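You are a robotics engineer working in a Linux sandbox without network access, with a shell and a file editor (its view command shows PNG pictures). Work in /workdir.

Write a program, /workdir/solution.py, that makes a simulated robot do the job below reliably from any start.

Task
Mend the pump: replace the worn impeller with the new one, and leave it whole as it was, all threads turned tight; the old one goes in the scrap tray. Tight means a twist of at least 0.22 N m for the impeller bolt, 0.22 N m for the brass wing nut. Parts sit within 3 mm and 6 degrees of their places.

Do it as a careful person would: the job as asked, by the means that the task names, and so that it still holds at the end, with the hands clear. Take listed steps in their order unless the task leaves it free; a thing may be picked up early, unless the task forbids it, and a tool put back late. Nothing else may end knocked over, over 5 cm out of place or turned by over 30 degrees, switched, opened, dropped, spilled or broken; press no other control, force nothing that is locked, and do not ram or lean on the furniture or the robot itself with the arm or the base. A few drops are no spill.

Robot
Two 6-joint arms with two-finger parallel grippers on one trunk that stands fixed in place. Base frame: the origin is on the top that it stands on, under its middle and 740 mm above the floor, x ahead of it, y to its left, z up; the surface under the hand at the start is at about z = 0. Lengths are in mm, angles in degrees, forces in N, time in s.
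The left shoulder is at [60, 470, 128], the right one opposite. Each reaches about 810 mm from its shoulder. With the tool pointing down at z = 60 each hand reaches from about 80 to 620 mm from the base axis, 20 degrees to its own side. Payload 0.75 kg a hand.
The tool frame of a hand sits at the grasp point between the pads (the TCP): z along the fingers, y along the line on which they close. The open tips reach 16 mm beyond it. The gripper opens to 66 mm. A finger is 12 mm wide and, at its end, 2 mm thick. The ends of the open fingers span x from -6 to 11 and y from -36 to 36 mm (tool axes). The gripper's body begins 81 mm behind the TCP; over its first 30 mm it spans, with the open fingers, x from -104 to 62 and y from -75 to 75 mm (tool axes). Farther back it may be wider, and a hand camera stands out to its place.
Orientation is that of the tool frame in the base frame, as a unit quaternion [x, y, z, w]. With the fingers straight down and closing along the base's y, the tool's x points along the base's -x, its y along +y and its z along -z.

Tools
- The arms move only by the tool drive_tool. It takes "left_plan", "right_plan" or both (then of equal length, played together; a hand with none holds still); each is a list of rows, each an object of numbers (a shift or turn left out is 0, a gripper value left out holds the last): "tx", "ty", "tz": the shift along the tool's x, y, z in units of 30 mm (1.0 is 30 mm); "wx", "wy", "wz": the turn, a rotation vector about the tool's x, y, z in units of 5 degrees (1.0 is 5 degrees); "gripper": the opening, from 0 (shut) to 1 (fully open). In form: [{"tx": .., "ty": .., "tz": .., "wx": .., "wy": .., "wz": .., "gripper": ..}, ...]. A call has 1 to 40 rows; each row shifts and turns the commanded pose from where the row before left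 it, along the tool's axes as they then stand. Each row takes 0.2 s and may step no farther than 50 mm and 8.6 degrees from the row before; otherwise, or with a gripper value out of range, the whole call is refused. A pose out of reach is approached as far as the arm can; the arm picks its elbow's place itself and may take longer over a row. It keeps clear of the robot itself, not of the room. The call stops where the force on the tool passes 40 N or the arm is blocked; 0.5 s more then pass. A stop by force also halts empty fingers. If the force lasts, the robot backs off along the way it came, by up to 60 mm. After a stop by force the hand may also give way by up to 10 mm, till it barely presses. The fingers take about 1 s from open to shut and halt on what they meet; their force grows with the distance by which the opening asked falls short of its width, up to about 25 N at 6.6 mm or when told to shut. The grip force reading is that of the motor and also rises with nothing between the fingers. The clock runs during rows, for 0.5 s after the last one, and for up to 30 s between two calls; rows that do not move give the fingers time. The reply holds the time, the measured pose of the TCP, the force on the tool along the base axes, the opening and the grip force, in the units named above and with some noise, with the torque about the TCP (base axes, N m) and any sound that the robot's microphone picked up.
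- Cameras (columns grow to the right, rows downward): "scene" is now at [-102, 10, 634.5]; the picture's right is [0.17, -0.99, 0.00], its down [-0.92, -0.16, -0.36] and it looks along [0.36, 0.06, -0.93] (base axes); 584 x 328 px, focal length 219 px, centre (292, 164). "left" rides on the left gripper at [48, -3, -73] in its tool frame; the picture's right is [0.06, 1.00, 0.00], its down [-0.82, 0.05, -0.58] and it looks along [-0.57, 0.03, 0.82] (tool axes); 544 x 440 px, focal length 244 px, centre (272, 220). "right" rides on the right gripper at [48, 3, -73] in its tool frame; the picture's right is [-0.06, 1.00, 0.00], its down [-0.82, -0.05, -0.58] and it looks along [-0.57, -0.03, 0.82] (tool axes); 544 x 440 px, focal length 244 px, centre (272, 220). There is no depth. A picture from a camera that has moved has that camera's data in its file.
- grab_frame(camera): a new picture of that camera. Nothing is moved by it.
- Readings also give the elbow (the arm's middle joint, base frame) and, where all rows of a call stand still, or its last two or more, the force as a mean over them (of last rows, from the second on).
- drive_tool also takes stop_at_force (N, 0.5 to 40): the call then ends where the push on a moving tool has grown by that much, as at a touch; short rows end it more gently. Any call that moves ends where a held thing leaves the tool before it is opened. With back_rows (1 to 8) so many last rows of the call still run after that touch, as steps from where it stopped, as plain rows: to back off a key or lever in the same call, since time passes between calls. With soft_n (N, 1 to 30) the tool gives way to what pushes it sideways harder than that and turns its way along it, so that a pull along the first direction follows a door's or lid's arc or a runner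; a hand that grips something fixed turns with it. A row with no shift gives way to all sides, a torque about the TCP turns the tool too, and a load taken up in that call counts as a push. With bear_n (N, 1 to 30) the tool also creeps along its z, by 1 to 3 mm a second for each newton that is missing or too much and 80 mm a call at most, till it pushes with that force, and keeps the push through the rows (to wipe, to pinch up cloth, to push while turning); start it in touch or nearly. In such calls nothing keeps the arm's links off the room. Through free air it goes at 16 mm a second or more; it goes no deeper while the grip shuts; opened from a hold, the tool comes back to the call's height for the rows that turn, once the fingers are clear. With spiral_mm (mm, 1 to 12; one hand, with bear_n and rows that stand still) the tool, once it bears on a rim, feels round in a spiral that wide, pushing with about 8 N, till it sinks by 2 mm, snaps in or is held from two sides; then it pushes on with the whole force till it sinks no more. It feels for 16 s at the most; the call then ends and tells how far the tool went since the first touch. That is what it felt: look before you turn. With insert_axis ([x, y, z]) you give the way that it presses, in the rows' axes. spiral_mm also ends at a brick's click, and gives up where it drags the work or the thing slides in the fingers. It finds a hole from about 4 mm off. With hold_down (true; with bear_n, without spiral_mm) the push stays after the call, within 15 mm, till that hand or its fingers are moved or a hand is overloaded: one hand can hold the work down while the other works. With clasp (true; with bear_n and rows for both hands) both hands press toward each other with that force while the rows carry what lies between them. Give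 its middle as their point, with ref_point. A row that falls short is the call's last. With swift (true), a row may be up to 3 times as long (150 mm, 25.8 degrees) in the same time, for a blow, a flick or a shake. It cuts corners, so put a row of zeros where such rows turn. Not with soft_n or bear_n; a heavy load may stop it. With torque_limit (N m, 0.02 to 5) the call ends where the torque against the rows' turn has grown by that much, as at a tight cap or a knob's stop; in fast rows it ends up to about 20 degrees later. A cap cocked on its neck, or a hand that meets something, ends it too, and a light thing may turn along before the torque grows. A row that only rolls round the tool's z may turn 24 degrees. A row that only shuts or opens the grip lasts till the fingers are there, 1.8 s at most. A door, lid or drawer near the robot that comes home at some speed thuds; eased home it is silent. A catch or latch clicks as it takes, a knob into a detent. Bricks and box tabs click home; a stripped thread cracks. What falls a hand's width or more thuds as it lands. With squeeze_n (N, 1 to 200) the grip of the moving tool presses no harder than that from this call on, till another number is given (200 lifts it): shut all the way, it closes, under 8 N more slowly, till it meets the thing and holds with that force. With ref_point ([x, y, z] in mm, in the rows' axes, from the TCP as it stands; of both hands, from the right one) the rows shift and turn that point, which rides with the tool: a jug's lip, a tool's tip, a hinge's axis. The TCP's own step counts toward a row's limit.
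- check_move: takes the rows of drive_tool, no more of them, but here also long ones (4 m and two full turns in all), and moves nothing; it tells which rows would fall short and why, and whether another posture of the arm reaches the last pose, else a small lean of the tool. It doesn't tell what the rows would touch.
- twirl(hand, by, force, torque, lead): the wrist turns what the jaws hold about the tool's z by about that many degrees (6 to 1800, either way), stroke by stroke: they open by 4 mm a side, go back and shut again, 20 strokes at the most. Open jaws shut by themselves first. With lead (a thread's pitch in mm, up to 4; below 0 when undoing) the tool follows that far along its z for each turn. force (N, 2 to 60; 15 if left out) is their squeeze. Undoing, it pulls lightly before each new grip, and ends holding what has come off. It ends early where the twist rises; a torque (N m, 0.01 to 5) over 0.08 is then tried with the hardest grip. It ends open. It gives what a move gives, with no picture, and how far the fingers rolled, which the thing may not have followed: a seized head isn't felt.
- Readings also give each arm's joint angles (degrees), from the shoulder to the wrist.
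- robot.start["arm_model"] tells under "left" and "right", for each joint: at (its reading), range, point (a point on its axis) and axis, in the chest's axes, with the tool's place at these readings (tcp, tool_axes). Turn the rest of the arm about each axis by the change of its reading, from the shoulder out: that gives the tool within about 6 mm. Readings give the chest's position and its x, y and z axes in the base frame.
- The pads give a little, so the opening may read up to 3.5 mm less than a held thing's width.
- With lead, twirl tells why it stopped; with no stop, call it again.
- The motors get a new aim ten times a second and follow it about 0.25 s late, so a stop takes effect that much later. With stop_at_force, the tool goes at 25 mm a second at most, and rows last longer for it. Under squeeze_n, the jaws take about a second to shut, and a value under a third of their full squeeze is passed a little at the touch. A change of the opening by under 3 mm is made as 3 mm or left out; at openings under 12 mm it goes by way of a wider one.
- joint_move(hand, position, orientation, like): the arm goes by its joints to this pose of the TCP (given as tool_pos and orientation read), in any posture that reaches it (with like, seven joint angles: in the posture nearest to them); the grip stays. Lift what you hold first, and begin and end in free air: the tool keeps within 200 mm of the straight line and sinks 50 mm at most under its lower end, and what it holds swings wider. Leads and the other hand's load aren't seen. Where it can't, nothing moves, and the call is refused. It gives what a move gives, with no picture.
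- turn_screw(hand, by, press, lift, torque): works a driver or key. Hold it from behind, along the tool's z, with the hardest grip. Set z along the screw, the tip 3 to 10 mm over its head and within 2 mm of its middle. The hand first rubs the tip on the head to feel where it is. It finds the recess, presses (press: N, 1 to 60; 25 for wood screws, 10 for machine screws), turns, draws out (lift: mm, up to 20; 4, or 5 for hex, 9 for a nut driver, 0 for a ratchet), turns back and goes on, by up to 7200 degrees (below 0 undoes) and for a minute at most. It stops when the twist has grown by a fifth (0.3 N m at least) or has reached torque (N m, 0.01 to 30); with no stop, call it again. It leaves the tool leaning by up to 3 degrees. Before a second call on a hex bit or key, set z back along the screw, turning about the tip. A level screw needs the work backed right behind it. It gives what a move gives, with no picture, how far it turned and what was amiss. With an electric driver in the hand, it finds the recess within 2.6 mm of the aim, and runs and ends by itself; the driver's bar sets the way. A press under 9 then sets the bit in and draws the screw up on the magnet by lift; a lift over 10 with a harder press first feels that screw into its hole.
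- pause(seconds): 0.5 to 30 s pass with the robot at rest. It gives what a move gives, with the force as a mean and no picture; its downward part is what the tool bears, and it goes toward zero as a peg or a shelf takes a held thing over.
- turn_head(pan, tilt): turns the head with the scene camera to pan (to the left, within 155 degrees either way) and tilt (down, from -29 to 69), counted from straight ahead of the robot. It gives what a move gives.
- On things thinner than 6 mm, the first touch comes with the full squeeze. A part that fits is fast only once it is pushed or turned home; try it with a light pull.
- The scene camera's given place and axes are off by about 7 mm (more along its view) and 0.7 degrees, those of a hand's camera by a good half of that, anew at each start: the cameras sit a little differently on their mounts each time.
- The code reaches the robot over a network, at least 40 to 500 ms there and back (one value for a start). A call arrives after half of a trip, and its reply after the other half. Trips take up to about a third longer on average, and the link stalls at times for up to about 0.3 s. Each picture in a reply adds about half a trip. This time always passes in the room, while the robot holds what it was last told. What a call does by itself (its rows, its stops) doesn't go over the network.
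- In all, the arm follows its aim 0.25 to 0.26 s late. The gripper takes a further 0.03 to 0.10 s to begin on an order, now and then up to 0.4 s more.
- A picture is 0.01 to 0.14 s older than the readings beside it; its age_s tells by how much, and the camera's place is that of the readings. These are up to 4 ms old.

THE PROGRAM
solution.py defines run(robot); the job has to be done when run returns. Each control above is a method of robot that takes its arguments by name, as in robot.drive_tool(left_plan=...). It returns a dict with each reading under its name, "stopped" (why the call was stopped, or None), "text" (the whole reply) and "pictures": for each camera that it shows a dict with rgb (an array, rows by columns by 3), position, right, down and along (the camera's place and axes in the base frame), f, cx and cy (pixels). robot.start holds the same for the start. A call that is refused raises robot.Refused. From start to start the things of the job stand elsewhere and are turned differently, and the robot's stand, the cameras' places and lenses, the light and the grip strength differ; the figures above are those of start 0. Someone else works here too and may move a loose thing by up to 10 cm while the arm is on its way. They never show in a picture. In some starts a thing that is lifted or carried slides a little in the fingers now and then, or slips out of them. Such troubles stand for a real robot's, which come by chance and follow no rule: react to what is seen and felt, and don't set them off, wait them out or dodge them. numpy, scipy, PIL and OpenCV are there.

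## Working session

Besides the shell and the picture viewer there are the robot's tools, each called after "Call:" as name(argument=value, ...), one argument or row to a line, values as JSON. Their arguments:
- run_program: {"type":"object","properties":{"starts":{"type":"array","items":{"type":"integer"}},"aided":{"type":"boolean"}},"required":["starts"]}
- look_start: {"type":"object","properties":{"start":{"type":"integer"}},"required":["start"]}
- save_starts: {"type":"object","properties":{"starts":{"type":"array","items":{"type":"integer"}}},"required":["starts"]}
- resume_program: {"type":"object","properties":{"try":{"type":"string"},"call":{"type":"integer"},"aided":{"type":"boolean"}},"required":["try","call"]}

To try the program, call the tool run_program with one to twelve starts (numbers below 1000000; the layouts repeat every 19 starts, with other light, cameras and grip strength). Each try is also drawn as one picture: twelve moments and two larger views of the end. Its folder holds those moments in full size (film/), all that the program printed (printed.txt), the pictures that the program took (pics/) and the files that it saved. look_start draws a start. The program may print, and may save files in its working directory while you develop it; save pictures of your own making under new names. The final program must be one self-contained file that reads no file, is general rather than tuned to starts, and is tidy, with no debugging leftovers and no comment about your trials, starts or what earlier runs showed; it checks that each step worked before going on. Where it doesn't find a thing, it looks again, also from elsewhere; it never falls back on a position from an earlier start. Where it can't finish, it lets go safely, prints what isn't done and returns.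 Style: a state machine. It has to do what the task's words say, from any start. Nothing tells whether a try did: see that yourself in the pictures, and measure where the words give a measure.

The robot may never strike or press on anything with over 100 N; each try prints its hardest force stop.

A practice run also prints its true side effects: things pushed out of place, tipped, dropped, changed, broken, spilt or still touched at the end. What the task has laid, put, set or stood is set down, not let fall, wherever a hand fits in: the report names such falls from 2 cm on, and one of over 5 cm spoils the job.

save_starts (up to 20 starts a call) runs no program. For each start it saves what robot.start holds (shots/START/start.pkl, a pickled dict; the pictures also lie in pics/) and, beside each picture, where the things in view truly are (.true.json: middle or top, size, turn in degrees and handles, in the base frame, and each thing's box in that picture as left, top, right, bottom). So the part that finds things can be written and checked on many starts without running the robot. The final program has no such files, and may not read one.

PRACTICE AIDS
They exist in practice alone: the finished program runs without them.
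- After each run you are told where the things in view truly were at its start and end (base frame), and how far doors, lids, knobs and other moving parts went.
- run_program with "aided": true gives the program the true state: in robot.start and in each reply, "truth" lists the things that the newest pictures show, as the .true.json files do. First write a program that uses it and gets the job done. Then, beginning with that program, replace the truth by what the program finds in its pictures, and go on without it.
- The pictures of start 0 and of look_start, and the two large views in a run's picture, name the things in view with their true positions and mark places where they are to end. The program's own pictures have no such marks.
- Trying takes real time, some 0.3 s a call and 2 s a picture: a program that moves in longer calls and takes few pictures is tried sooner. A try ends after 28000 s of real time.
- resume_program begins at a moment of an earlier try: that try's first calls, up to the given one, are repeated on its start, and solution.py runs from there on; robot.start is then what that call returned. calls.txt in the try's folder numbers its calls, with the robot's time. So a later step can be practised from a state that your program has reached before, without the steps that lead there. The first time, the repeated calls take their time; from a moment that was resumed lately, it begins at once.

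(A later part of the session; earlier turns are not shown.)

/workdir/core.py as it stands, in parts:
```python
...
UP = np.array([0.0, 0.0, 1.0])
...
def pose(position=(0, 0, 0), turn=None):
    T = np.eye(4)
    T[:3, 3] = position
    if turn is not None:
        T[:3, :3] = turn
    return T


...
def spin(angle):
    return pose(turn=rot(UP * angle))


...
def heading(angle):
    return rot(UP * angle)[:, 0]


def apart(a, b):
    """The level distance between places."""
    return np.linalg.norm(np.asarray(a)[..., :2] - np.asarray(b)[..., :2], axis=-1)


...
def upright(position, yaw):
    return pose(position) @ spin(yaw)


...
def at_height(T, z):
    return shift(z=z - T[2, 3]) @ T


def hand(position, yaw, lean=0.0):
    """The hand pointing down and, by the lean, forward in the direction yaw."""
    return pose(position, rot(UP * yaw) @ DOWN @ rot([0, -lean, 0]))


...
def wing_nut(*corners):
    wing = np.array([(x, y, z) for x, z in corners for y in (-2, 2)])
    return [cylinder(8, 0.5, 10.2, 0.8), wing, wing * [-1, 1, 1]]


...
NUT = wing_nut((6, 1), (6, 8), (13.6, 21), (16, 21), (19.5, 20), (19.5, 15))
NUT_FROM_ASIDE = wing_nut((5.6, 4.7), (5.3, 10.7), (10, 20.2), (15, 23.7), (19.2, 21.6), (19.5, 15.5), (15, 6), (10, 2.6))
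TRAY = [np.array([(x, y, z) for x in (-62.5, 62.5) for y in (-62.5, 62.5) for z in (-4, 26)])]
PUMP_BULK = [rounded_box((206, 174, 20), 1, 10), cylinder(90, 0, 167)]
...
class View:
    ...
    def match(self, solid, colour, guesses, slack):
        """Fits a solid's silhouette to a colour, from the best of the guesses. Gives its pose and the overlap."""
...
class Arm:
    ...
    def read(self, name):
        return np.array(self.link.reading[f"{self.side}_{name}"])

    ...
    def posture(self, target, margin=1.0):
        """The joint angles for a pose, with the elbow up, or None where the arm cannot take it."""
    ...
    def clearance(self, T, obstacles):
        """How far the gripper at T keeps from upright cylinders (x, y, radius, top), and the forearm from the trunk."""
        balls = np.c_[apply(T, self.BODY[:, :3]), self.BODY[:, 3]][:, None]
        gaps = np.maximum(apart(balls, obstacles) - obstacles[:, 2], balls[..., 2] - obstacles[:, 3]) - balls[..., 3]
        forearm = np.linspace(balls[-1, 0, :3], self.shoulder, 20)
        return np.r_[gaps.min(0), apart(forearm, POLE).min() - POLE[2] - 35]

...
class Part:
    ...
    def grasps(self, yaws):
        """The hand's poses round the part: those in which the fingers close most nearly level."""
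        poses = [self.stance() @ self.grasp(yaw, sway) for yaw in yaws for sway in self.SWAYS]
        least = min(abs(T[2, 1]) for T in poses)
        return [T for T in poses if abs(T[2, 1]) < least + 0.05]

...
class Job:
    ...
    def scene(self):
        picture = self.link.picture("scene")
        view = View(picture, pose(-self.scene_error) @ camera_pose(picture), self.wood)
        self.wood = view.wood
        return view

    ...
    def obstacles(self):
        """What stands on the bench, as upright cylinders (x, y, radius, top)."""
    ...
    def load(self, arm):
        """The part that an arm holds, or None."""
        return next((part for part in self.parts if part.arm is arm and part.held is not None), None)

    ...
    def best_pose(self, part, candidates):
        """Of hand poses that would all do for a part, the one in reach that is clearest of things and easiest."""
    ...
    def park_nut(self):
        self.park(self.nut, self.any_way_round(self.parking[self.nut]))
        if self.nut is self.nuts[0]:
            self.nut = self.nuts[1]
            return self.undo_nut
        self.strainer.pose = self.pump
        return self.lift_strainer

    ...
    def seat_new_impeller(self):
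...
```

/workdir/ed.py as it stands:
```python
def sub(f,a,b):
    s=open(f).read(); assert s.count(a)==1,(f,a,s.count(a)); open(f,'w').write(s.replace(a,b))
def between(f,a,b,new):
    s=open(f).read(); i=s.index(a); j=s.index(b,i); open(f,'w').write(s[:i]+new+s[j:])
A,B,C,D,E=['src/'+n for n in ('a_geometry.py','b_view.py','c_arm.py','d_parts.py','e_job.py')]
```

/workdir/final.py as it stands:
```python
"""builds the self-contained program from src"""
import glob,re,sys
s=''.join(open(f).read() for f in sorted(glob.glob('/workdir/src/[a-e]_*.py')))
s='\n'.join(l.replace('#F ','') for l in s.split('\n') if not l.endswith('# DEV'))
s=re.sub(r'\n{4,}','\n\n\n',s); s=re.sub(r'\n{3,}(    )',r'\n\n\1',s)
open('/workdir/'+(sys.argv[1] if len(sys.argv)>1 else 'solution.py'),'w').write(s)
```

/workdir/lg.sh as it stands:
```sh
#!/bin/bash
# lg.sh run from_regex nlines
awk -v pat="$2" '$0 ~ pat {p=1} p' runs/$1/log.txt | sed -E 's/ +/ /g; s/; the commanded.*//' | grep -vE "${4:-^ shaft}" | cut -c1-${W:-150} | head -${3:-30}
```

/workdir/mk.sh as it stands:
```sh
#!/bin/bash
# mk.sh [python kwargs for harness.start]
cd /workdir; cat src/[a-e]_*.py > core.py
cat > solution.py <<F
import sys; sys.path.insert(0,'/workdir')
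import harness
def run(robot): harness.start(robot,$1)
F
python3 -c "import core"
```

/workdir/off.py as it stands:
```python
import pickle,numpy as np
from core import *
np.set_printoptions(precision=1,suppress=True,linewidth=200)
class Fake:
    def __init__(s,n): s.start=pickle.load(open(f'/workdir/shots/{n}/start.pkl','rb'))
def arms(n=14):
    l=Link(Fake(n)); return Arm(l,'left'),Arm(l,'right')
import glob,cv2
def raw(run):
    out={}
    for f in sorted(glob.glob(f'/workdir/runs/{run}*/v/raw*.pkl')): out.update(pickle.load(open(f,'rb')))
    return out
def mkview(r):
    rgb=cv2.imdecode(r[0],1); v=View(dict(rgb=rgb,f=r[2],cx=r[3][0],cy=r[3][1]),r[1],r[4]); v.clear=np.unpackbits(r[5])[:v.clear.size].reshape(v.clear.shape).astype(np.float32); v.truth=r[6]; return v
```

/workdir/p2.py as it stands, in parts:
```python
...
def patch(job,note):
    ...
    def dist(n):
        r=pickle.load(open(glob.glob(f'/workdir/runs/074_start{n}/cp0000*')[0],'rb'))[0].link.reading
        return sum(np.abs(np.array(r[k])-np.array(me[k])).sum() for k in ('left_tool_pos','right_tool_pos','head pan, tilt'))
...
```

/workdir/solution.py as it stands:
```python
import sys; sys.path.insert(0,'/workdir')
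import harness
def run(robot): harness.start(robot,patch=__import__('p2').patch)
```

Call:
run_program(
  starts=[256,258,260,261,262,263,264],
)

```text
start 256: the program ran to its end; ended at 322 s after 218 calls; force stops 0; side effects: none; picture: runs/079_start256/film.png
truly, at the start (base frame, mm): new impeller middle [122.0, -126.0, 10.0], turned 54.0 degrees; pump strainer middle [190.0, 50.0, 134.0], turned -90.0 degrees; brass wing nut middle [190.0, 112.0, 154.0], turned -90.0 degrees; brass wing nut middle [190.0, -12.0, 154.0], turned -90.0 degrees; worn impeller middle [190.0, 50.0, 108.0], turned -90.0 degrees; scrap tray top [214.0, -297.0, 4.0], turned 88.0 degrees; yellow hex key middle [259.0, -186.0, 62.0], turned 0.0 degrees; leaflet middle [459.0, 231.0, 133.0], turned -97.0 degrees; scrap tray middle [214.0, -297.0, 15.0], turned -92.0 degrees
truly, at the end (base frame, mm): new impeller middle [122.0, -126.0, 10.0], turned 54.0 degrees; pump strainer middle [190.0, 50.0, 134.0], turned -90.0 degrees; brass wing nut middle [37.0, 233.0, 12.0], turned 90.0 degrees; brass wing nut middle [190.0, -12.0, 154.0], turned -90.0 degrees; worn impeller middle [190.0, 50.0, 108.0], turned -90.0 degrees; scrap tray top [214.0, -297.0, 4.0], turned 88.0 degrees; yellow hex key middle [259.0, -186.0, 62.0], turned 0.0 degrees; scrap tray middle [214.0, -297.0, 15.0], turned -92.0 degrees; leaflet middle [459.0, 231.0, 133.0], turned -97.0 degrees
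park_nut: rehearsed drop

start 258: the program ran to its end; ended at 489 s after 283 calls; force stops 0; side effects: none; picture: runs/079_start258/film.png
truly, at the start (base frame, mm): new impeller middle [96.0, -108.0, 10.0], turned 118.0 degrees; pump strainer middle [190.0, 50.0, 134.0], turned -90.0 degrees; brass wing nut middle [190.0, 112.0, 154.0], turned -90.0 degrees; brass wing nut middle [190.0, -12.0, 154.0], turned -90.0 degrees; worn impeller middle [190.0, 50.0, 108.0], turned -90.0 degrees; scrap tray top [55.0, -256.0, 4.0], turned 81.0 degrees; yellow hex key middle [259.0, -186.0, 62.0], turned 0.0 degrees; leaflet middle [381.0, 390.0, 133.0], turned -98.0 degrees; scrap tray middle [55.0, -256.0, 15.0], turned -99.0 degrees
truly, at the end (base frame, mm): new impeller middle [96.0, -108.0, 10.0], turned 118.0 degrees; pump strainer middle [190.0, 50.0, 134.0], turned -90.0 degrees; brass wing nut middle [157.0, 71.0, 149.0], turned -177.0 degrees; brass wing nut middle [190.0, -12.0, 154.0], turned -90.0 degrees; worn impeller middle [190.0, 50.0, 108.0], turned -90.0 degrees; scrap tray top [55.0, -256.0, 4.0], turned 81.0 degrees; leaflet middle [381.0, 390.0, 133.0], turned -98.0 degrees; yellow hex key middle [259.0, -186.0, 62.0], turned 0.0 degrees; scrap tray middle [55.0, -256.0, 15.0], turned -99.0 degrees
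park_nut: rehearsed drop
park_nut: the hand does not get down to the left wing nut
park_nut: the hand does not get down to the left wing nut
park_nut: the hand does not get down to the left wing nut
park_nut: the hand does not get down to the left wing nut
park_nut: the hand does not get down to the left wing nut
park_nut: the hand does not get down to the left wing nut
Not done: open the pump, scrap the worn impeller, seat the new impeller, tighten the impeller bolt, seat the strainer, tighten the left wing nut, tighten the right wing nut

start 260: the program ran to its end; ended at 293 s after 189 calls; force stops 0; side effects: none; picture: runs/079_start260/film.png
truly, at the start (base frame, mm): new impeller middle [125.0, -81.0, 10.0], turned 170.0 degrees; pump strainer middle [190.0, 100.0, 134.0], turned -90.0 degrees; brass wing nut middle [190.0, 162.0, 154.0], turned -90.0 degrees; brass wing nut middle [190.0, 38.0, 154.0], turned -90.0 degrees; worn impeller middle [190.0, 100.0, 108.0], turned -90.0 degrees; scrap tray top [158.0, -238.0, 4.0], turned 73.0 degrees; yellow hex key middle [259.0, -136.0, 62.0], turned 0.0 degrees; leaflet middle [493.0, 228.0, 133.0], turned -88.0 degrees; scrap tray middle [158.0, -238.0, 15.0], turned -107.0 degrees
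truly, at the end (base frame, mm): new impeller middle [125.0, -81.0, 10.0], turned 170.0 degrees; pump strainer middle [190.0, 100.0, 134.0], turned -90.0 degrees; brass wing nut middle [28.0, 254.0, 12.0], turned -105.0 degrees; brass wing nut middle [190.0, 38.0, 154.0], turned -90.0 degrees; worn impeller middle [190.0, 100.0, 108.0], turned -90.0 degrees; scrap tray top [158.0, -238.0, 4.0], turned 73.0 degrees; yellow hex key middle [259.0, -136.0, 62.0], turned 0.0 degrees; scrap tray middle [158.0, -238.0, 15.0], turned -107.0 degrees; leaflet middle [493.0, 228.0, 133.0], turned -88.0 degrees
park_nut: rehearsed drop

start 261: the program ran to its end; ended at 314 s after 179 calls; force stops 0; side effects: none; picture: runs/079_start261/film.png
truly, at the start (base frame, mm): new impeller middle [122.0, -127.0, 10.0], turned -100.0 degrees; pump strainer middle [190.0, 50.0, 134.0], turned -90.0 degrees; brass wing nut middle [190.0, 112.0, 154.0], turned -90.0 degrees; brass wing nut middle [190.0, -12.0, 154.0], turned -90.0 degrees; worn impeller middle [190.0, 50.0, 108.0], turned -90.0 degrees; scrap tray top [63.0, -282.0, 4.0], turned 75.0 degrees; yellow hex key middle [259.0, -186.0, 62.0], turned 0.0 degrees; leaflet middle [446.0, 204.0, 133.0], turned -88.0 degrees; scrap tray middle [63.0, -282.0, 15.0], turned -105.0 degrees
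truly, at the end (base frame, mm): new impeller middle [122.0, -127.0, 10.0], turned -100.0 degrees; pump strainer middle [190.0, 50.0, 134.0], turned -90.0 degrees; brass wing nut middle [111.0, 357.0, 12.0], turned -147.0 degrees; brass wing nut middle [190.0, -12.0, 154.0], turned -90.0 degrees; worn impeller middle [190.0, 50.0, 108.0], turned -90.0 degrees; scrap tray top [63.0, -282.0, 4.0], turned 75.0 degrees; yellow hex key middle [259.0, -186.0, 62.0], turned 0.0 degrees; scrap tray middle [63.0, -282.0, 15.0], turned -105.0 degrees; leaflet middle [446.0, 204.0, 133.0], turned -88.0 degrees
park_nut: rehearsed drop
park_nut: the left arm cannot get at the left wing nut
park_nut: the left arm cannot get at the left wing nut
park_nut: the left arm cannot get at the left wing nut
park_nut: the left arm cannot get at the left wing nut
park_nut: the left arm cannot get at the left wing nut
park_nut: the left arm cannot get at the left wing nut
Not done: open the pump, scrap the worn impeller, seat the new impeller, tighten the impeller bolt, seat the strainer, tighten the left wing nut, tighten the right wing nut

start 262: the program ran to its end; ended at 323 s after 171 calls; force stops 0; side effects: none; picture: runs/079_start262/film.png
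truly, at the start (base frame, mm): new impeller middle [48.0, -120.0, 10.0], turned -85.0 degrees; pump strainer middle [190.0, 0.0, 134.0], turned -90.0 degrees; brass wing nut middle [190.0, 62.0, 154.0], turned -90.0 degrees; brass wing nut middle [190.0, -62.0, 154.0], turned -90.0 degrees; worn impeller middle [190.0, 0.0, 108.0], turned -90.0 degrees; scrap tray top [44.0, -265.0, 4.0], turned 95.0 degrees; yellow hex key middle [259.0, -236.0, 62.0], turned 0.0 degrees; scrap tray middle [44.0, -265.0, 15.0], turned -85.0 degrees
truly, at the end (base frame, mm): new impeller middle [48.0, -120.0, 10.0], turned -85.0 degrees; pump strainer middle [190.0, 0.0, 134.0], turned -90.0 degrees; brass wing nut middle [368.0, 203.0, 12.0], turned 52.0 degrees; brass wing nut middle [190.0, -62.0, 154.0], turned -90.0 degrees; worn impeller middle [190.0, 0.0, 108.0], turned -90.0 degrees; scrap tray top [44.0, -265.0, 4.0], turned 95.0 degrees; yellow hex key middle [259.0, -236.0, 62.0], turned 0.0 degrees; scrap tray middle [44.0, -265.0, 15.0], turned -85.0 degrees
park_nut: rehearsed drop
park_nut: the left arm cannot get at the left wing nut
park_nut: the left arm cannot get at the left wing nut
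park_nut: the left arm cannot get at the left wing nut
park_nut: the left arm cannot get at the left wing nut
park_nut: the left arm cannot get at the left wing nut
park_nut: the left arm cannot get at the left wing nut
Not done: open the pump, scrap the worn impeller, seat the new impeller, tighten the impeller bolt, seat the strainer, tighten the left wing nut, tighten the right wing nut

start 263: the program ran to its end; ended at 358 s after 224 calls; force stops 0; side effects: none; picture: runs/079_start263/film.png
truly, at the start (base frame, mm): new impeller middle [19.0, -138.0, 10.0], turned -83.0 degrees; pump strainer middle [190.0, 0.0, 134.0], turned -90.0 degrees; brass wing nut middle [190.0, 62.0, 154.0], turned -90.0 degrees; brass wing nut middle [190.0, -62.0, 154.0], turned -90.0 degrees; worn impeller middle [190.0, 0.0, 108.0], turned -90.0 degrees; scrap tray top [80.0, -278.0, 4.0], turned 98.0 degrees; yellow hex key middle [259.0, -236.0, 62.0], turned 0.0 degrees; leaflet middle [387.0, 335.0, 133.0], turned -89.0 degrees; scrap tray middle [80.0, -278.0, 15.0], turned -82.0 degrees
truly, at the end (base frame, mm): new impeller middle [19.0, -138.0, 10.0], turned -83.0 degrees; pump strainer middle [190.0, 0.0, 134.0], turned -90.0 degrees; brass wing nut middle [278.0, 122.0, 7.0], turned -74.0 degrees; brass wing nut middle [190.0, -62.0, 154.0], turned -90.0 degrees; worn impeller middle [190.0, 0.0, 108.0], turned -90.0 degrees; scrap tray top [80.0, -278.0, 4.0], turned 98.0 degrees; leaflet middle [387.0, 335.0, 133.0], turned -89.0 degrees; yellow hex key middle [259.0, -236.0, 62.0], turned 0.0 degrees; scrap tray middle [80.0, -278.0, 15.0], turned -82.0 degrees
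park_nut: rehearsed drop
park_nut: the left arm cannot get at the left wing nut
park_nut: the left arm cannot get at the left wing nut
park_nut: the left arm cannot get at the left wing nut
park_nut: the left arm cannot get at the left wing nut
park_nut: the left arm cannot get at the left wing nut
park_nut: the left arm cannot get at the left wing nut
Not done: open the pump, scrap the worn impeller, seat the new impeller, tighten the impeller bolt, seat the strainer, tighten the left wing nut, tighten the right wing nut

start 264: the program ran to its end; ended at 1034 s after 765 calls; force stops 0; side effects: pump bolt is still touched; picture: runs/079_start264/film.png
truly, at the start (base frame, mm): new impeller middle [113.0, -120.0, 10.0], turned 138.0 degrees; pump strainer middle [190.0, 50.0, 134.0], turned -90.0 degrees; brass wing nut middle [190.0, 112.0, 154.0], turned -90.0 degrees; brass wing nut middle [190.0, -12.0, 154.0], turned -90.0 degrees; worn impeller middle [190.0, 50.0, 108.0], turned -90.0 degrees; scrap tray top [171.0, -314.0, 4.0], turned 58.0 degrees; yellow hex key middle [259.0, -186.0, 62.0], turned 0.0 degrees; leaflet middle [483.0, 306.0, 133.0], turned -86.0 degrees; scrap tray middle [171.0, -314.0, 15.0], turned -122.0 degrees
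truly, at the end (base frame, mm): new impeller middle [113.0, -120.0, 10.0], turned 138.0 degrees; pump strainer middle [219.0, 273.0, 26.0], turned -91.0 degrees; impeller bolt middle [234.0, 456.0, 313.0], turned -118.0 degrees; brass wing nut middle [43.0, 235.0, 12.0], turned 60.0 degrees; brass wing nut middle [38.0, -231.0, 12.0], turned 75.0 degrees; worn impeller middle [173.0, -314.0, 14.0], turned 72.0 degrees; scrap tray top [171.0, -314.0, 4.0], turned 58.0 degrees; yellow hex key middle [261.0, -183.0, 62.0], turned 0.0 degrees; scrap tray middle [171.0, -314.0, 15.0], turned -122.0 degrees; leaflet middle [483.0, 306.0, 133.0], turned -86.0 degrees
scrap_worn_impeller: rehearsed drop
```

```bash
cd /workdir; ./lg.sh 079_start263 "rehearsed" 16; echo; ./lg.sh 079_start262 "rehearsed" 16 | tail -8; echo; ./lg.sh 079_start256 "rehearsed" 40 | grep -E "best|lying|miss"; ./lg.sh 079_start264 "rehearsed" 12 | grep -E "tilted|best"
```

```text
TROUBLE Trouble('rehearsed drop')
== park_nut call 133 t 211.1
 best -0.1 0 -74
 see left wing nut [190.65 60.48 150.01] 111 0.1 d [ 1.02 -3.28 -0.11] 0.0
 see left wing nut [190.65 60.48 150.01] 111 0.1 d [ 1.02 -3.28 -0.11] 0.0
 spot left wing nut [275.77 132.12 12. ] 0.16
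 best -162.01 0 56
 spot left wing nut [275.47 123.68 12. ] 0.37
 spot left wing nut [276.57 125.15 5. ] 0.4
 lying 0.85 1.26
 see left wing nut [282.75 126.64 0. ] 17 0.0 d [6.18 1.49 0. ] 1.26
 best -12.02 30 14
TROUBLE Trouble('the left arm cannot get at the left wing nut')
== park_nut call 149 t 239.9
 spot left wing nut [275.69 131.85 12. ] 0.16
 best -162.97 0 56

 spot left wing nut [191.68 1.05 154.14] 0.0
 spot left wing nut [140.56 -59.59 154.14] 0.14
 spot left wing nut [376.66 203.56 12. ] 0.3
 best -225.07 0 -31
 spot left wing nut [369.82 204.06 12. ] 0.26
 spot left wing nut [371.65 203.37 5. ] 0.28
 lying 1.31 0.83
 see left wing nut [369.92 203.75 0.26] -129 0.0 d [ 0.1 -0.31 0.26] 1.31

 best -0.26 0 -75
 best -2.83 0 -25
 lying 0.88 0.87
 best -0.16 0 -70
 lying 1.52 0.9
 best -4.42 0 20
 best -0.45 1 -90
 best -17.25 22 58
 tilted [178.13 40.43 115.99] 0.35 [190.87 47.23 114.69] 27 0.66
 best -53.15 49 154
 tilted [191.71 48.41 116.7 ] 0.79 [191.52 48.51 116.57] 27 0.79
 tilted [191.3 48.72 117.36] 0.59 [191.52 48.62 117.46] 25 0.51
```

```bash
cd /workdir && export OMP_NUM_THREADS=1; cat > t107.py <<'EOF'
from off import *
import core
core.note=lambda *a:None
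for run,T,G0 in (('079_start263',upright([282.75,126.6,0],17),lambda y,l:hand(UP*2,y,l)@pose([-4,0,-13])),('079_start262',upright([370,203.7,0],-129),lambda y,l:hand(UP*19.5,y,l)),('079_start261',upright([111,357,0],-147),lambda y,l:hand(UP*19.5,y,l))):
    job=pickle.load(open(sorted(glob.glob(f'runs/{run}/cp*park_nut.pkl'))[1],'rb'))[0]; arm=job.left
    ob=job.obstacles(); ob=ob[apart(ob,T[:3,3])>40]
    for yaw in (0,90,180,270):
        row=[]
        for lean in (-45,-30,0,30,45):
            G=T@G0(yaw,lean); q=[arm.posture(G),arm.posture(at_height(G,215))]; c=arm.clearance(G,ob); k=c.argmin()
            row.append(f"{c.min():4.0f}{''.join('x' if x is None else '.' for x in q)}{ob[k].round().astype(int)[[0,1,3]] if k<len(ob) else 'arm'}".replace('  ',' '))
        print(run[-3:],yaw,*row)
EOF
python3 t107.py; cp runs/079_start263/film/*11* v/a.png 2>/dev/null || ls runs/079_start263/film | tail -4
```

```text
263 0  -51..[400 160 265]  -52..[380 160 240]  -33..[360 160 190]  -32..[190  2 108]  -52..[190  2 108]
263 90  -10..[320 160 90]  -15..[320 160 90]  -27..[340 140 140]  -36.x[190  2 108]  -47.x[190  2 108]
263 180  -58..[190  2 108]  -39..[190  2 108]  -25..[340 140 140]  -56..[380 160 240]  -49..[420 160 265]
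263 270  -48.x[190  2 108]  -40.x[190  2 108]  -33..[340 140 140]  -21..[320 160 90]  -10..[320 160 90]
262 0  -8..[400 140 60]  -15..[400 160 60]  -21..[420 160 110]  -27..[440 200 140]  -35..[480 300 200]
262 90  -33.x[420 160 110]  -27.x[420 220 80]  -6..[420 240 80]  14..[420 260 70]  18..[420 240 80]
262 180  -35..[480 300 200]  -27..[440 200 140]  -21..[420 160 110]  -15..[400 160 60]  -8..[400 140 60]
262 270  15xx[420 240 80]  12.x[420 200 90]  -22xx[420 160 110]  -27xx[420 220 80]  -33xx[420 160 110]
261 0  -2..[ 60 470 180]  -16..[ 60 470 180]  -43..[ 60 470 180]  -39..[ 60 470 180]  -28..[ 60 470 180]
261 90  11..[ 60 470 20]   7..[ 60 470 20]  -34..[ 60 470 180]  -74x.[ 60 470 180]  -99x.[ 60 470 180]
261 180  -28..[ 60 470 180]  -39..[ 60 470 180]  -43..[ 60 470 180]  -16..[ 60 470 180]  -3..[ 60 470 20]
261 270  -99x.[ 60 470 180]  -90x.[ 60 470 180]  -58..[ 60 470 180]  12xx[ 60 470 20]  15xx[ 60 470 20]
08_232s.png
09_271s.png
10_308s.png
11_358s.png
```

```bash
cd /workdir && python3 - <<'EOF'
import cv2,glob,numpy as np
a=cv2.imread(glob.glob('runs/079_start263/film/11*')[0]); b=cv2.imread(sorted(glob.glob('runs/079_start263/pics/*scene.png'),key=lambda f:int(f.split('/')[-1].split('_')[0]))[1])
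cv2.imwrite('v/a.png',np.hstack([cv2.resize(a,(int(a.shape[1]*328/a.shape[0]),328)),b]))
EOF
```

```text
(no output)
```

View /workdir/v/a.png

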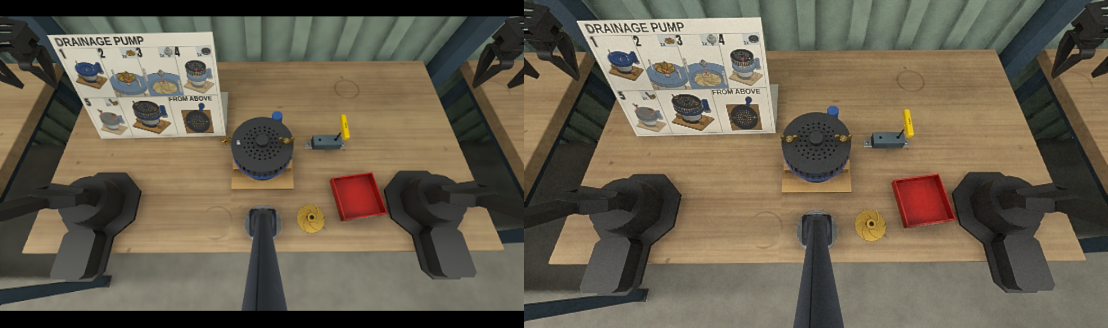

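```bash
cd /workdir && ./lg.sh 079_start258 "rehearsed" 20 | tail -10; python3 - <<'EOF'
import cv2,glob,numpy as np,re
L=open('runs/079_start258/log.txt').read(); c=[int(x) for x in re.findall(r'== park_nut call (\d+)',L)]
fs=[f for f in sorted(glob.glob('runs/079_start258/v/0*.jpg')) if c[1]<int(f[-8:-4])<c[2]]
cv2.imwrite('v/a.png',np.hstack([cv2.resize(cv2.imread(f),(408,330)) for f in fs[-2:]]))
EOF
```

```text
 see left wing nut [160.75 64.81 141.89] -87 0.0 d [ 0.27 -6.28 -0. ] 1.27
 best -10.6 30 -125
 best -0.55 0 -87
 see left wing nut [160.84 64.54 141.89] -87 0.0 d [ 0.09 -0.26 0. ] 1.26
 see left wing nut [160.82 63.9 141.89] -87 0.0 d [-0.02 -0.65 0. ] 1.25
 glide 4 11.2 21.8 [[-0.5, -0.6, -0.4, -0.4], [1.3, 1.2, 1.2, 1.2], [22.8, 20.4, 20.3, 20.2]]
TROUBLE Trouble('the hand does not get down to the left wing nut')
== park_nut call 159 t 273.9
 best -0.28 0 -75
 see left wing nut [194.64 106.78 150.01] 104 0.0 d [ 0.75 -2.86 -0.12] 0.0
```

View /workdir/v/a.png

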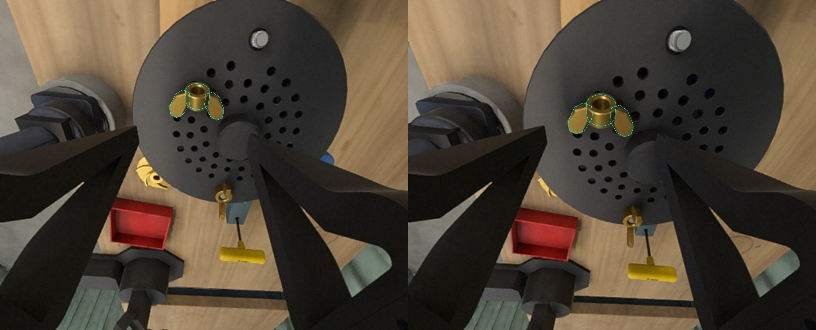

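```bash
cd /workdir && python3 - <<'EOF'
import glob,re,numpy as np
for f in sorted(glob.glob('runs/0[5-7][0-9]_start*/log.txt')):
    r=f.split('/')[1]
    if r[:3] in('068','069','070','071','075','076','077','079'): continue
    L=open(f).read().split('\n'); st=''; last={}
    for l in L:
        if l.startswith('=='): st=l.split()[1]
        m=re.match(r'\s+see (.*?) \[(.*?)\].* d \[(.*?)\] (\S+)$',l)
        if m and float(m[4])>1:
            p=np.array(m[2].split(),float); n=m[1]
            if n in last and p[2]<60 and last[n][2]<60 and np.hypot(*(p-last[n])[:2])>20 and n!='worn impeller': print(r,st,n,last[n].round(),p.round())
            last[n]=p
        m=re.match(r'\s+spot (new impeller|scrap tray) \[(.*?)\] (\S+)',l)
        if m and float(m[3])>.6:
            p=np.array(m[2].split(),float); n=m[1]
            if n in last and last[n][2]<60 and np.hypot(*(p-last[n])[:2])>28: print(r,st,n,'spot',last[n].round(),p.round())
            last[n]=p
EOF
```

```text
052_start12 scrap_worn_impeller scrap tray [ 106. -260.   22.] [  96. -303.    4.]
054_start19 scrap_worn_impeller scrap tray spot [  22. -222.   22.] [  10. -191.   22.]
054_start28 scrap_worn_impeller scrap tray spot [ 229. -280.   22.] [ 220. -314.   22.]
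054_start28 scrap_worn_impeller scrap tray spot [ 227. -281.   22.] [ 219. -312.   22.]
055_start34 seat_strainer strainer [145. 219.  32.] [ 62. 225.  32.]
058_start39 start_nut right wing nut [ 218. -285.    1.] [ 134. -300.    1.]
058_start44 seat_strainer strainer [237. 267.  32.] [296. 339.  32.]
058_start48 start_nut left wing nut [ 33. 192.   2.] [-35. 235.   3.]
058_start50 start_nut left wing nut [ 24. 196.   1.] [ 42. 277.   1.]
062_start68 seat_new_impeller new impeller spot [ 101. -113.    6.] [  33. -104.    6.]
062_start73 seat_strainer strainer [156. 219.  34.] [155. 290.  35.]
063_start82 survey_pump new impeller spot [  73. -116.    6.] [ 103. -117.    6.]
063_start82 survey_pump scrap tray spot [ 127. -281.   22.] [ 157. -283.   22.]
066_start212 start_nut right wing nut [ 305. -359.    3.] [ 269. -291.    4.]
066_start214 seat_new_impeller new impeller spot [ 145. -124.    6.] [ 187. -146.    6.]
066_start219 seat_new_impeller new impeller spot [  98. -126.    2.] [  25. -161.    8.]
067_start223 start_nut left wing nut [ 48. 241.   1.] [-26. 241.   1.]
067_start225 seat_new_impeller new impeller spot [  23. -136.    6.] [  90. -139.    6.]
067_start227 seat_new_impeller new impeller spot [  58. -116.    6.] [ 100. -107.    6.]
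067_start230 seat_strainer strainer [222. 268.  34.] [274. 354.  34.]
067_start231 scrap_worn_impeller scrap tray [ 124. -288.   22.] [ 112. -307.    4.]
072_start234 seat_strainer strainer [236. 266.  33.] [305. 319.  34.]
072_start236 seat_new_impeller new impeller spot [143. -39.   6.] [ 91. -59.   6.]
073_start246 seat_strainer strainer [233. 267.  34.] [177. 296.  35.]
073_start247 start_nut right wing nut [ 345. -315.    0.] [ 351. -392.    1.]
073_start252 start_nut right wing nut [ 280. -405.   -1.] [ 367. -400.   -0.]
074_start256 seat_new_impeller new impeller spot [ 128. -124.    6.] [ 32. -91.   6.]
074_start257 start_nut left wing nut [ 57. 240.   2.] [ 13. 215.   1.]
074_start260 start_nut left wing nut [ 34. 248.   2.] [ -7. 317.   2.]
074_start263 start_nut right wing nut [ 352. -446.    0.] [ 431. -440.    0.]
074_start264 scrap_worn_impeller scrap tray [ 175. -312.   22.] [ 155. -326.    4.]
074_start264 seat_strainer strainer [233. 266.  33.] [294. 270.  34.]
078_start269 scrap_worn_impeller scrap tray [ 123. -293.   22.] [ 111. -314.    4.]
078_start272 seat_new_impeller new impeller spot [ 104. -117.    6.] [ 175. -167.    6.]
```

```bash
cd /workdir && export OMP_NUM_THREADS=1; cat > t108.py <<'EOF'
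from off import *
import core
from multiprocessing import Pool
core.note=lambda *a:None
def f(run):
    rng=np.random.default_rng(1); out={}
    job=pickle.load(open(sorted(glob.glob(f'{run}/cp*seat_new_impeller.pkl'))[0],'rb'))[0]
    for p in (job.new,job.strainer,*job.nuts):
        T0=p.pose; n=bad=0; where=[]
        others=[(q.pose[:3,3],q.RADIUS*(1.2 if q is job.tray else 1)) for q in (job.new,job.strainer,*job.nuts,job.tray) if q is not p]+[(job.pump[:3,3],95),(np.zeros(3),55),(job.key_home[:3,3],35)]+[(a.shoulder,105) for a in job.arms]
        while n<40:
            T=pose(rng.uniform(40,100)*heading(rng.uniform(0,360)))@T0@spin(rng.uniform(-20,20))
            if any(apart(T[:3,3],c)<r+p.RADIUS for c,r in others) or T[0,3]<-70+p.RADIUS or (len(job.leaflet) and apart(job.leaflet,T[:3,3]).min()<p.RADIUS+5): continue
            n+=1; p.pose=T
            try: job.best_pose(p,p.grasps(p.YAWS))
            except Trouble: bad+=1; where.append(T[:2,3].round().astype(int).tolist())
        p.pose=T0; out[p.name[:5]]=(bad,T0[:2,3].round().astype(int).tolist(),where[:2])
    return run[-3:]+' '+' '.join(f'{k}{v[1]}:{v[0]}{v[2] if v[0] else ""}' for k,v in out.items()).replace(', ',',')
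print('\n'.join(Pool(8).map(f,sorted(glob.glob('runs/078_start*'))+[f'runs/074_start{n}' for n in (260,262,263,266)])))
EOF
./mk.sh "" ; python3 t108.py
```

```text
multiprocessing.pool.RemoteTraceback: 
"""
Traceback (most recent call last):
  File "/workdir/t108.py", line 7, in f
    job=pickle.load(open(sorted(glob.glob(f'{run}/cp*seat_new_impeller.pkl'))[0],'rb'))[0]
        ~~~~~~~~~~~^^^^^^^^^^^^^^^^^^^^^^^^^^^^^^^^^^^^^^^^^^^^^^^^^^^^^^^^^^^^^^^^^^^^
AttributeError: Can't get attribute 'NewImpeller' on <module 'core' from '/workdir/core.py'>
"""

The above exception was the direct cause of the following exception:

Traceback (most recent call last):
  File "/workdir/t108.py", line 19, in <module>
    print('\n'.join(Pool(8).map(f,sorted(glob.glob('runs/078_start*'))+[f'runs/074_start{n}' for n in (260,262,263,266)])))
                    ~~~~~~~~~~~^^^^^^^^^^^^^^^^^^^^^^^^^^^^^^^^^^^^^^^^^^^^^^^^^^^^^^^^^^^^^^^^^^^^^^^^^^^^^^^^^^^^^^^^^^
AttributeError: Can't get attribute 'NewImpeller' on <module 'core' from '/workdir/core.py'>
```

```bash
cd /workdir && export OMP_NUM_THREADS=1; echo "core=__import__('core'); core.NewImpeller=core.Impeller" >> off.py; python3 t108.py
```

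```text
267 new i[118,-50]:1[[166,-55]] strai[241,336]:0 left [-2,265]:2[[57,195],[59,191]] right[355,-302]:0
268 new i[189,-93]:0 strai[188,271]:0 left [41,226]:0 right[283,-409]:1[[188,-434]]
269 new i[79,-138]:0 strai[212,267]:0 left [53,235]:0 right[291,-407]:0
270 new i[0,-249]:0 strai[204,272]:0 left [52,240]:0 right[82,-140]:0
271 new i[143,-125]:0 strai[229,271]:0 left [61,241]:0 right[284,-415]:0
272 new i[104,-117]:0 strai[237,268]:0 left [59,241]:0 right[349,-395]:0
273 new i[142,-102]:0 strai[212,271]:0 left [40,231]:0 right[297,-409]:0
274 new i[144,-37]:0 strai[-7,257]:0 left [184,311]:3[[244,282],[251,272]] right[356,-306]:0
275 new i[125,-126]:0 strai[212,271]:0 left [38,233]:0 right[42,-244]:1[[31,-342]]
276 new i[102,-123]:0 strai[229,266]:0 left [56,239]:0 right[339,-396]:0
277 new i[105,-108]:0 strai[58,239]:0 left [188,293]:2[[122,350],[249,219]] right[292,-412]:0
278 new i[66,-115]:0 strai[208,271]:0 left [40,241]:0 right[286,-405]:0
260 new i[130,-84]:0 strai[262,352]:0 left [34,248]:1[[101,180]] right[347,-352]:0
262 new i[52,-117]:0 strai[237,218]:0 left [80,204]:0 right[356,-448]:0
263 new i[21,-139]:0 strai[148,218]:0 left [23,152]:3[[-2,92],[13,76]] right[352,-446]:0
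266 new i[126,-67]:0 strai[253,344]:0 left [-5,258]:4[[2,347],[72,205]] right[355,-310]:0
```

```bash
cd /workdir && python3 final.py && wc -l solution.py && grep -nE "DEV|note\(|#F|start[0-9]|pickle|open\(|truth" solution.py; python3 -m pyflakes solution.py 2>&1 | head; python3 - <<'EOF'
import ast,re,collections
s=open('/workdir/solution.py').read(); t=ast.parse(s)
names=[n.name for n in ast.walk(t) if isinstance(n,(ast.FunctionDef,ast.ClassDef))]+[x.id for n in ast.walk(t) if isinstance(n,ast.Assign) for g in n.targets for x in ast.walk(g) if isinstance(x,ast.Name)]+[x.attr for n in ast.walk(t) if isinstance(n,ast.Assign) for g in n.targets for x in ast.walk(g) if isinstance(x,ast.Attribute)]
c=collections.Counter(re.findall(r'\w+',s)); print('once:',sorted({n for n in names if c[n]<2}))
print(max(map(len,s.split('\n'))), len(re.findall(r'\n\n\n\n',s)))
EOF
sed -n 1,32p solution.py
```

```text
1859 solution.py
python3.13: No module named pyflakes
once: []
122 0
"""Mends the pump: opens it, swaps the worn impeller for the new one and closes it again.

Lengths are in mm, angles in degrees, forces in N and torques in N m, all in the base frame unless said otherwise.
"""
from collections import Counter
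from contextlib import suppress

import cv2
import numpy as np
from scipy.optimize import least_squares
from scipy.spatial.transform import Rotation

UP = np.array([0.0, 0.0, 1.0])
DOWN = np.diag([-1.0, 1.0, -1.0])


class Trouble(Exception):
    """A step did not work out."""


FAILURES = (Trouble, ValueError, cv2.error)     # the last two come of fits to useless pictures


def require(condition, complaint):
    if not condition:
        raise Trouble(complaint)


# ---------------------------------------------------------------- geometry


def rot(vector):
```

```bash
cd /workdir && awk 'length>120{print FILENAME": "$0}' solution.py; cat > e33.py <<'EOF'
from ed import *
sub(A,'''NUT_FROM_ASIDE = wing_nut((5.6, 4.7), (5.3, 10.7), (10, 20.2), (15, 23.7), (19.2, 21.6), (19.5, 15.5), (15, 6), (10, 2.6))
''','''NUT_ASIDE = wing_nut((5.6, 4.7), (5.3, 10.7), (10, 20.2), (15, 23.7), (19.2, 21.6), (19.5, 15.5), (15, 6), (10, 2.6))
''')
sub(D,"NUT_FROM_ASIDE","NUT_ASIDE")
EOF
python3 e33.py && ./mk.sh "" && python3 final.py && awk 'length>120{print FILENAME": "$0}' solution.py; python3 -c "import solution"; cp solution.py solution_080.py; rm -rf src_080; cp -r src src_080
```

```text
solution.py: NUT_FROM_ASIDE = wing_nut((5.6, 4.7), (5.3, 10.7), (10, 20.2), (15, 23.7), (19.2, 21.6), (19.5, 15.5), (15, 6), (10, 2.6))
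```

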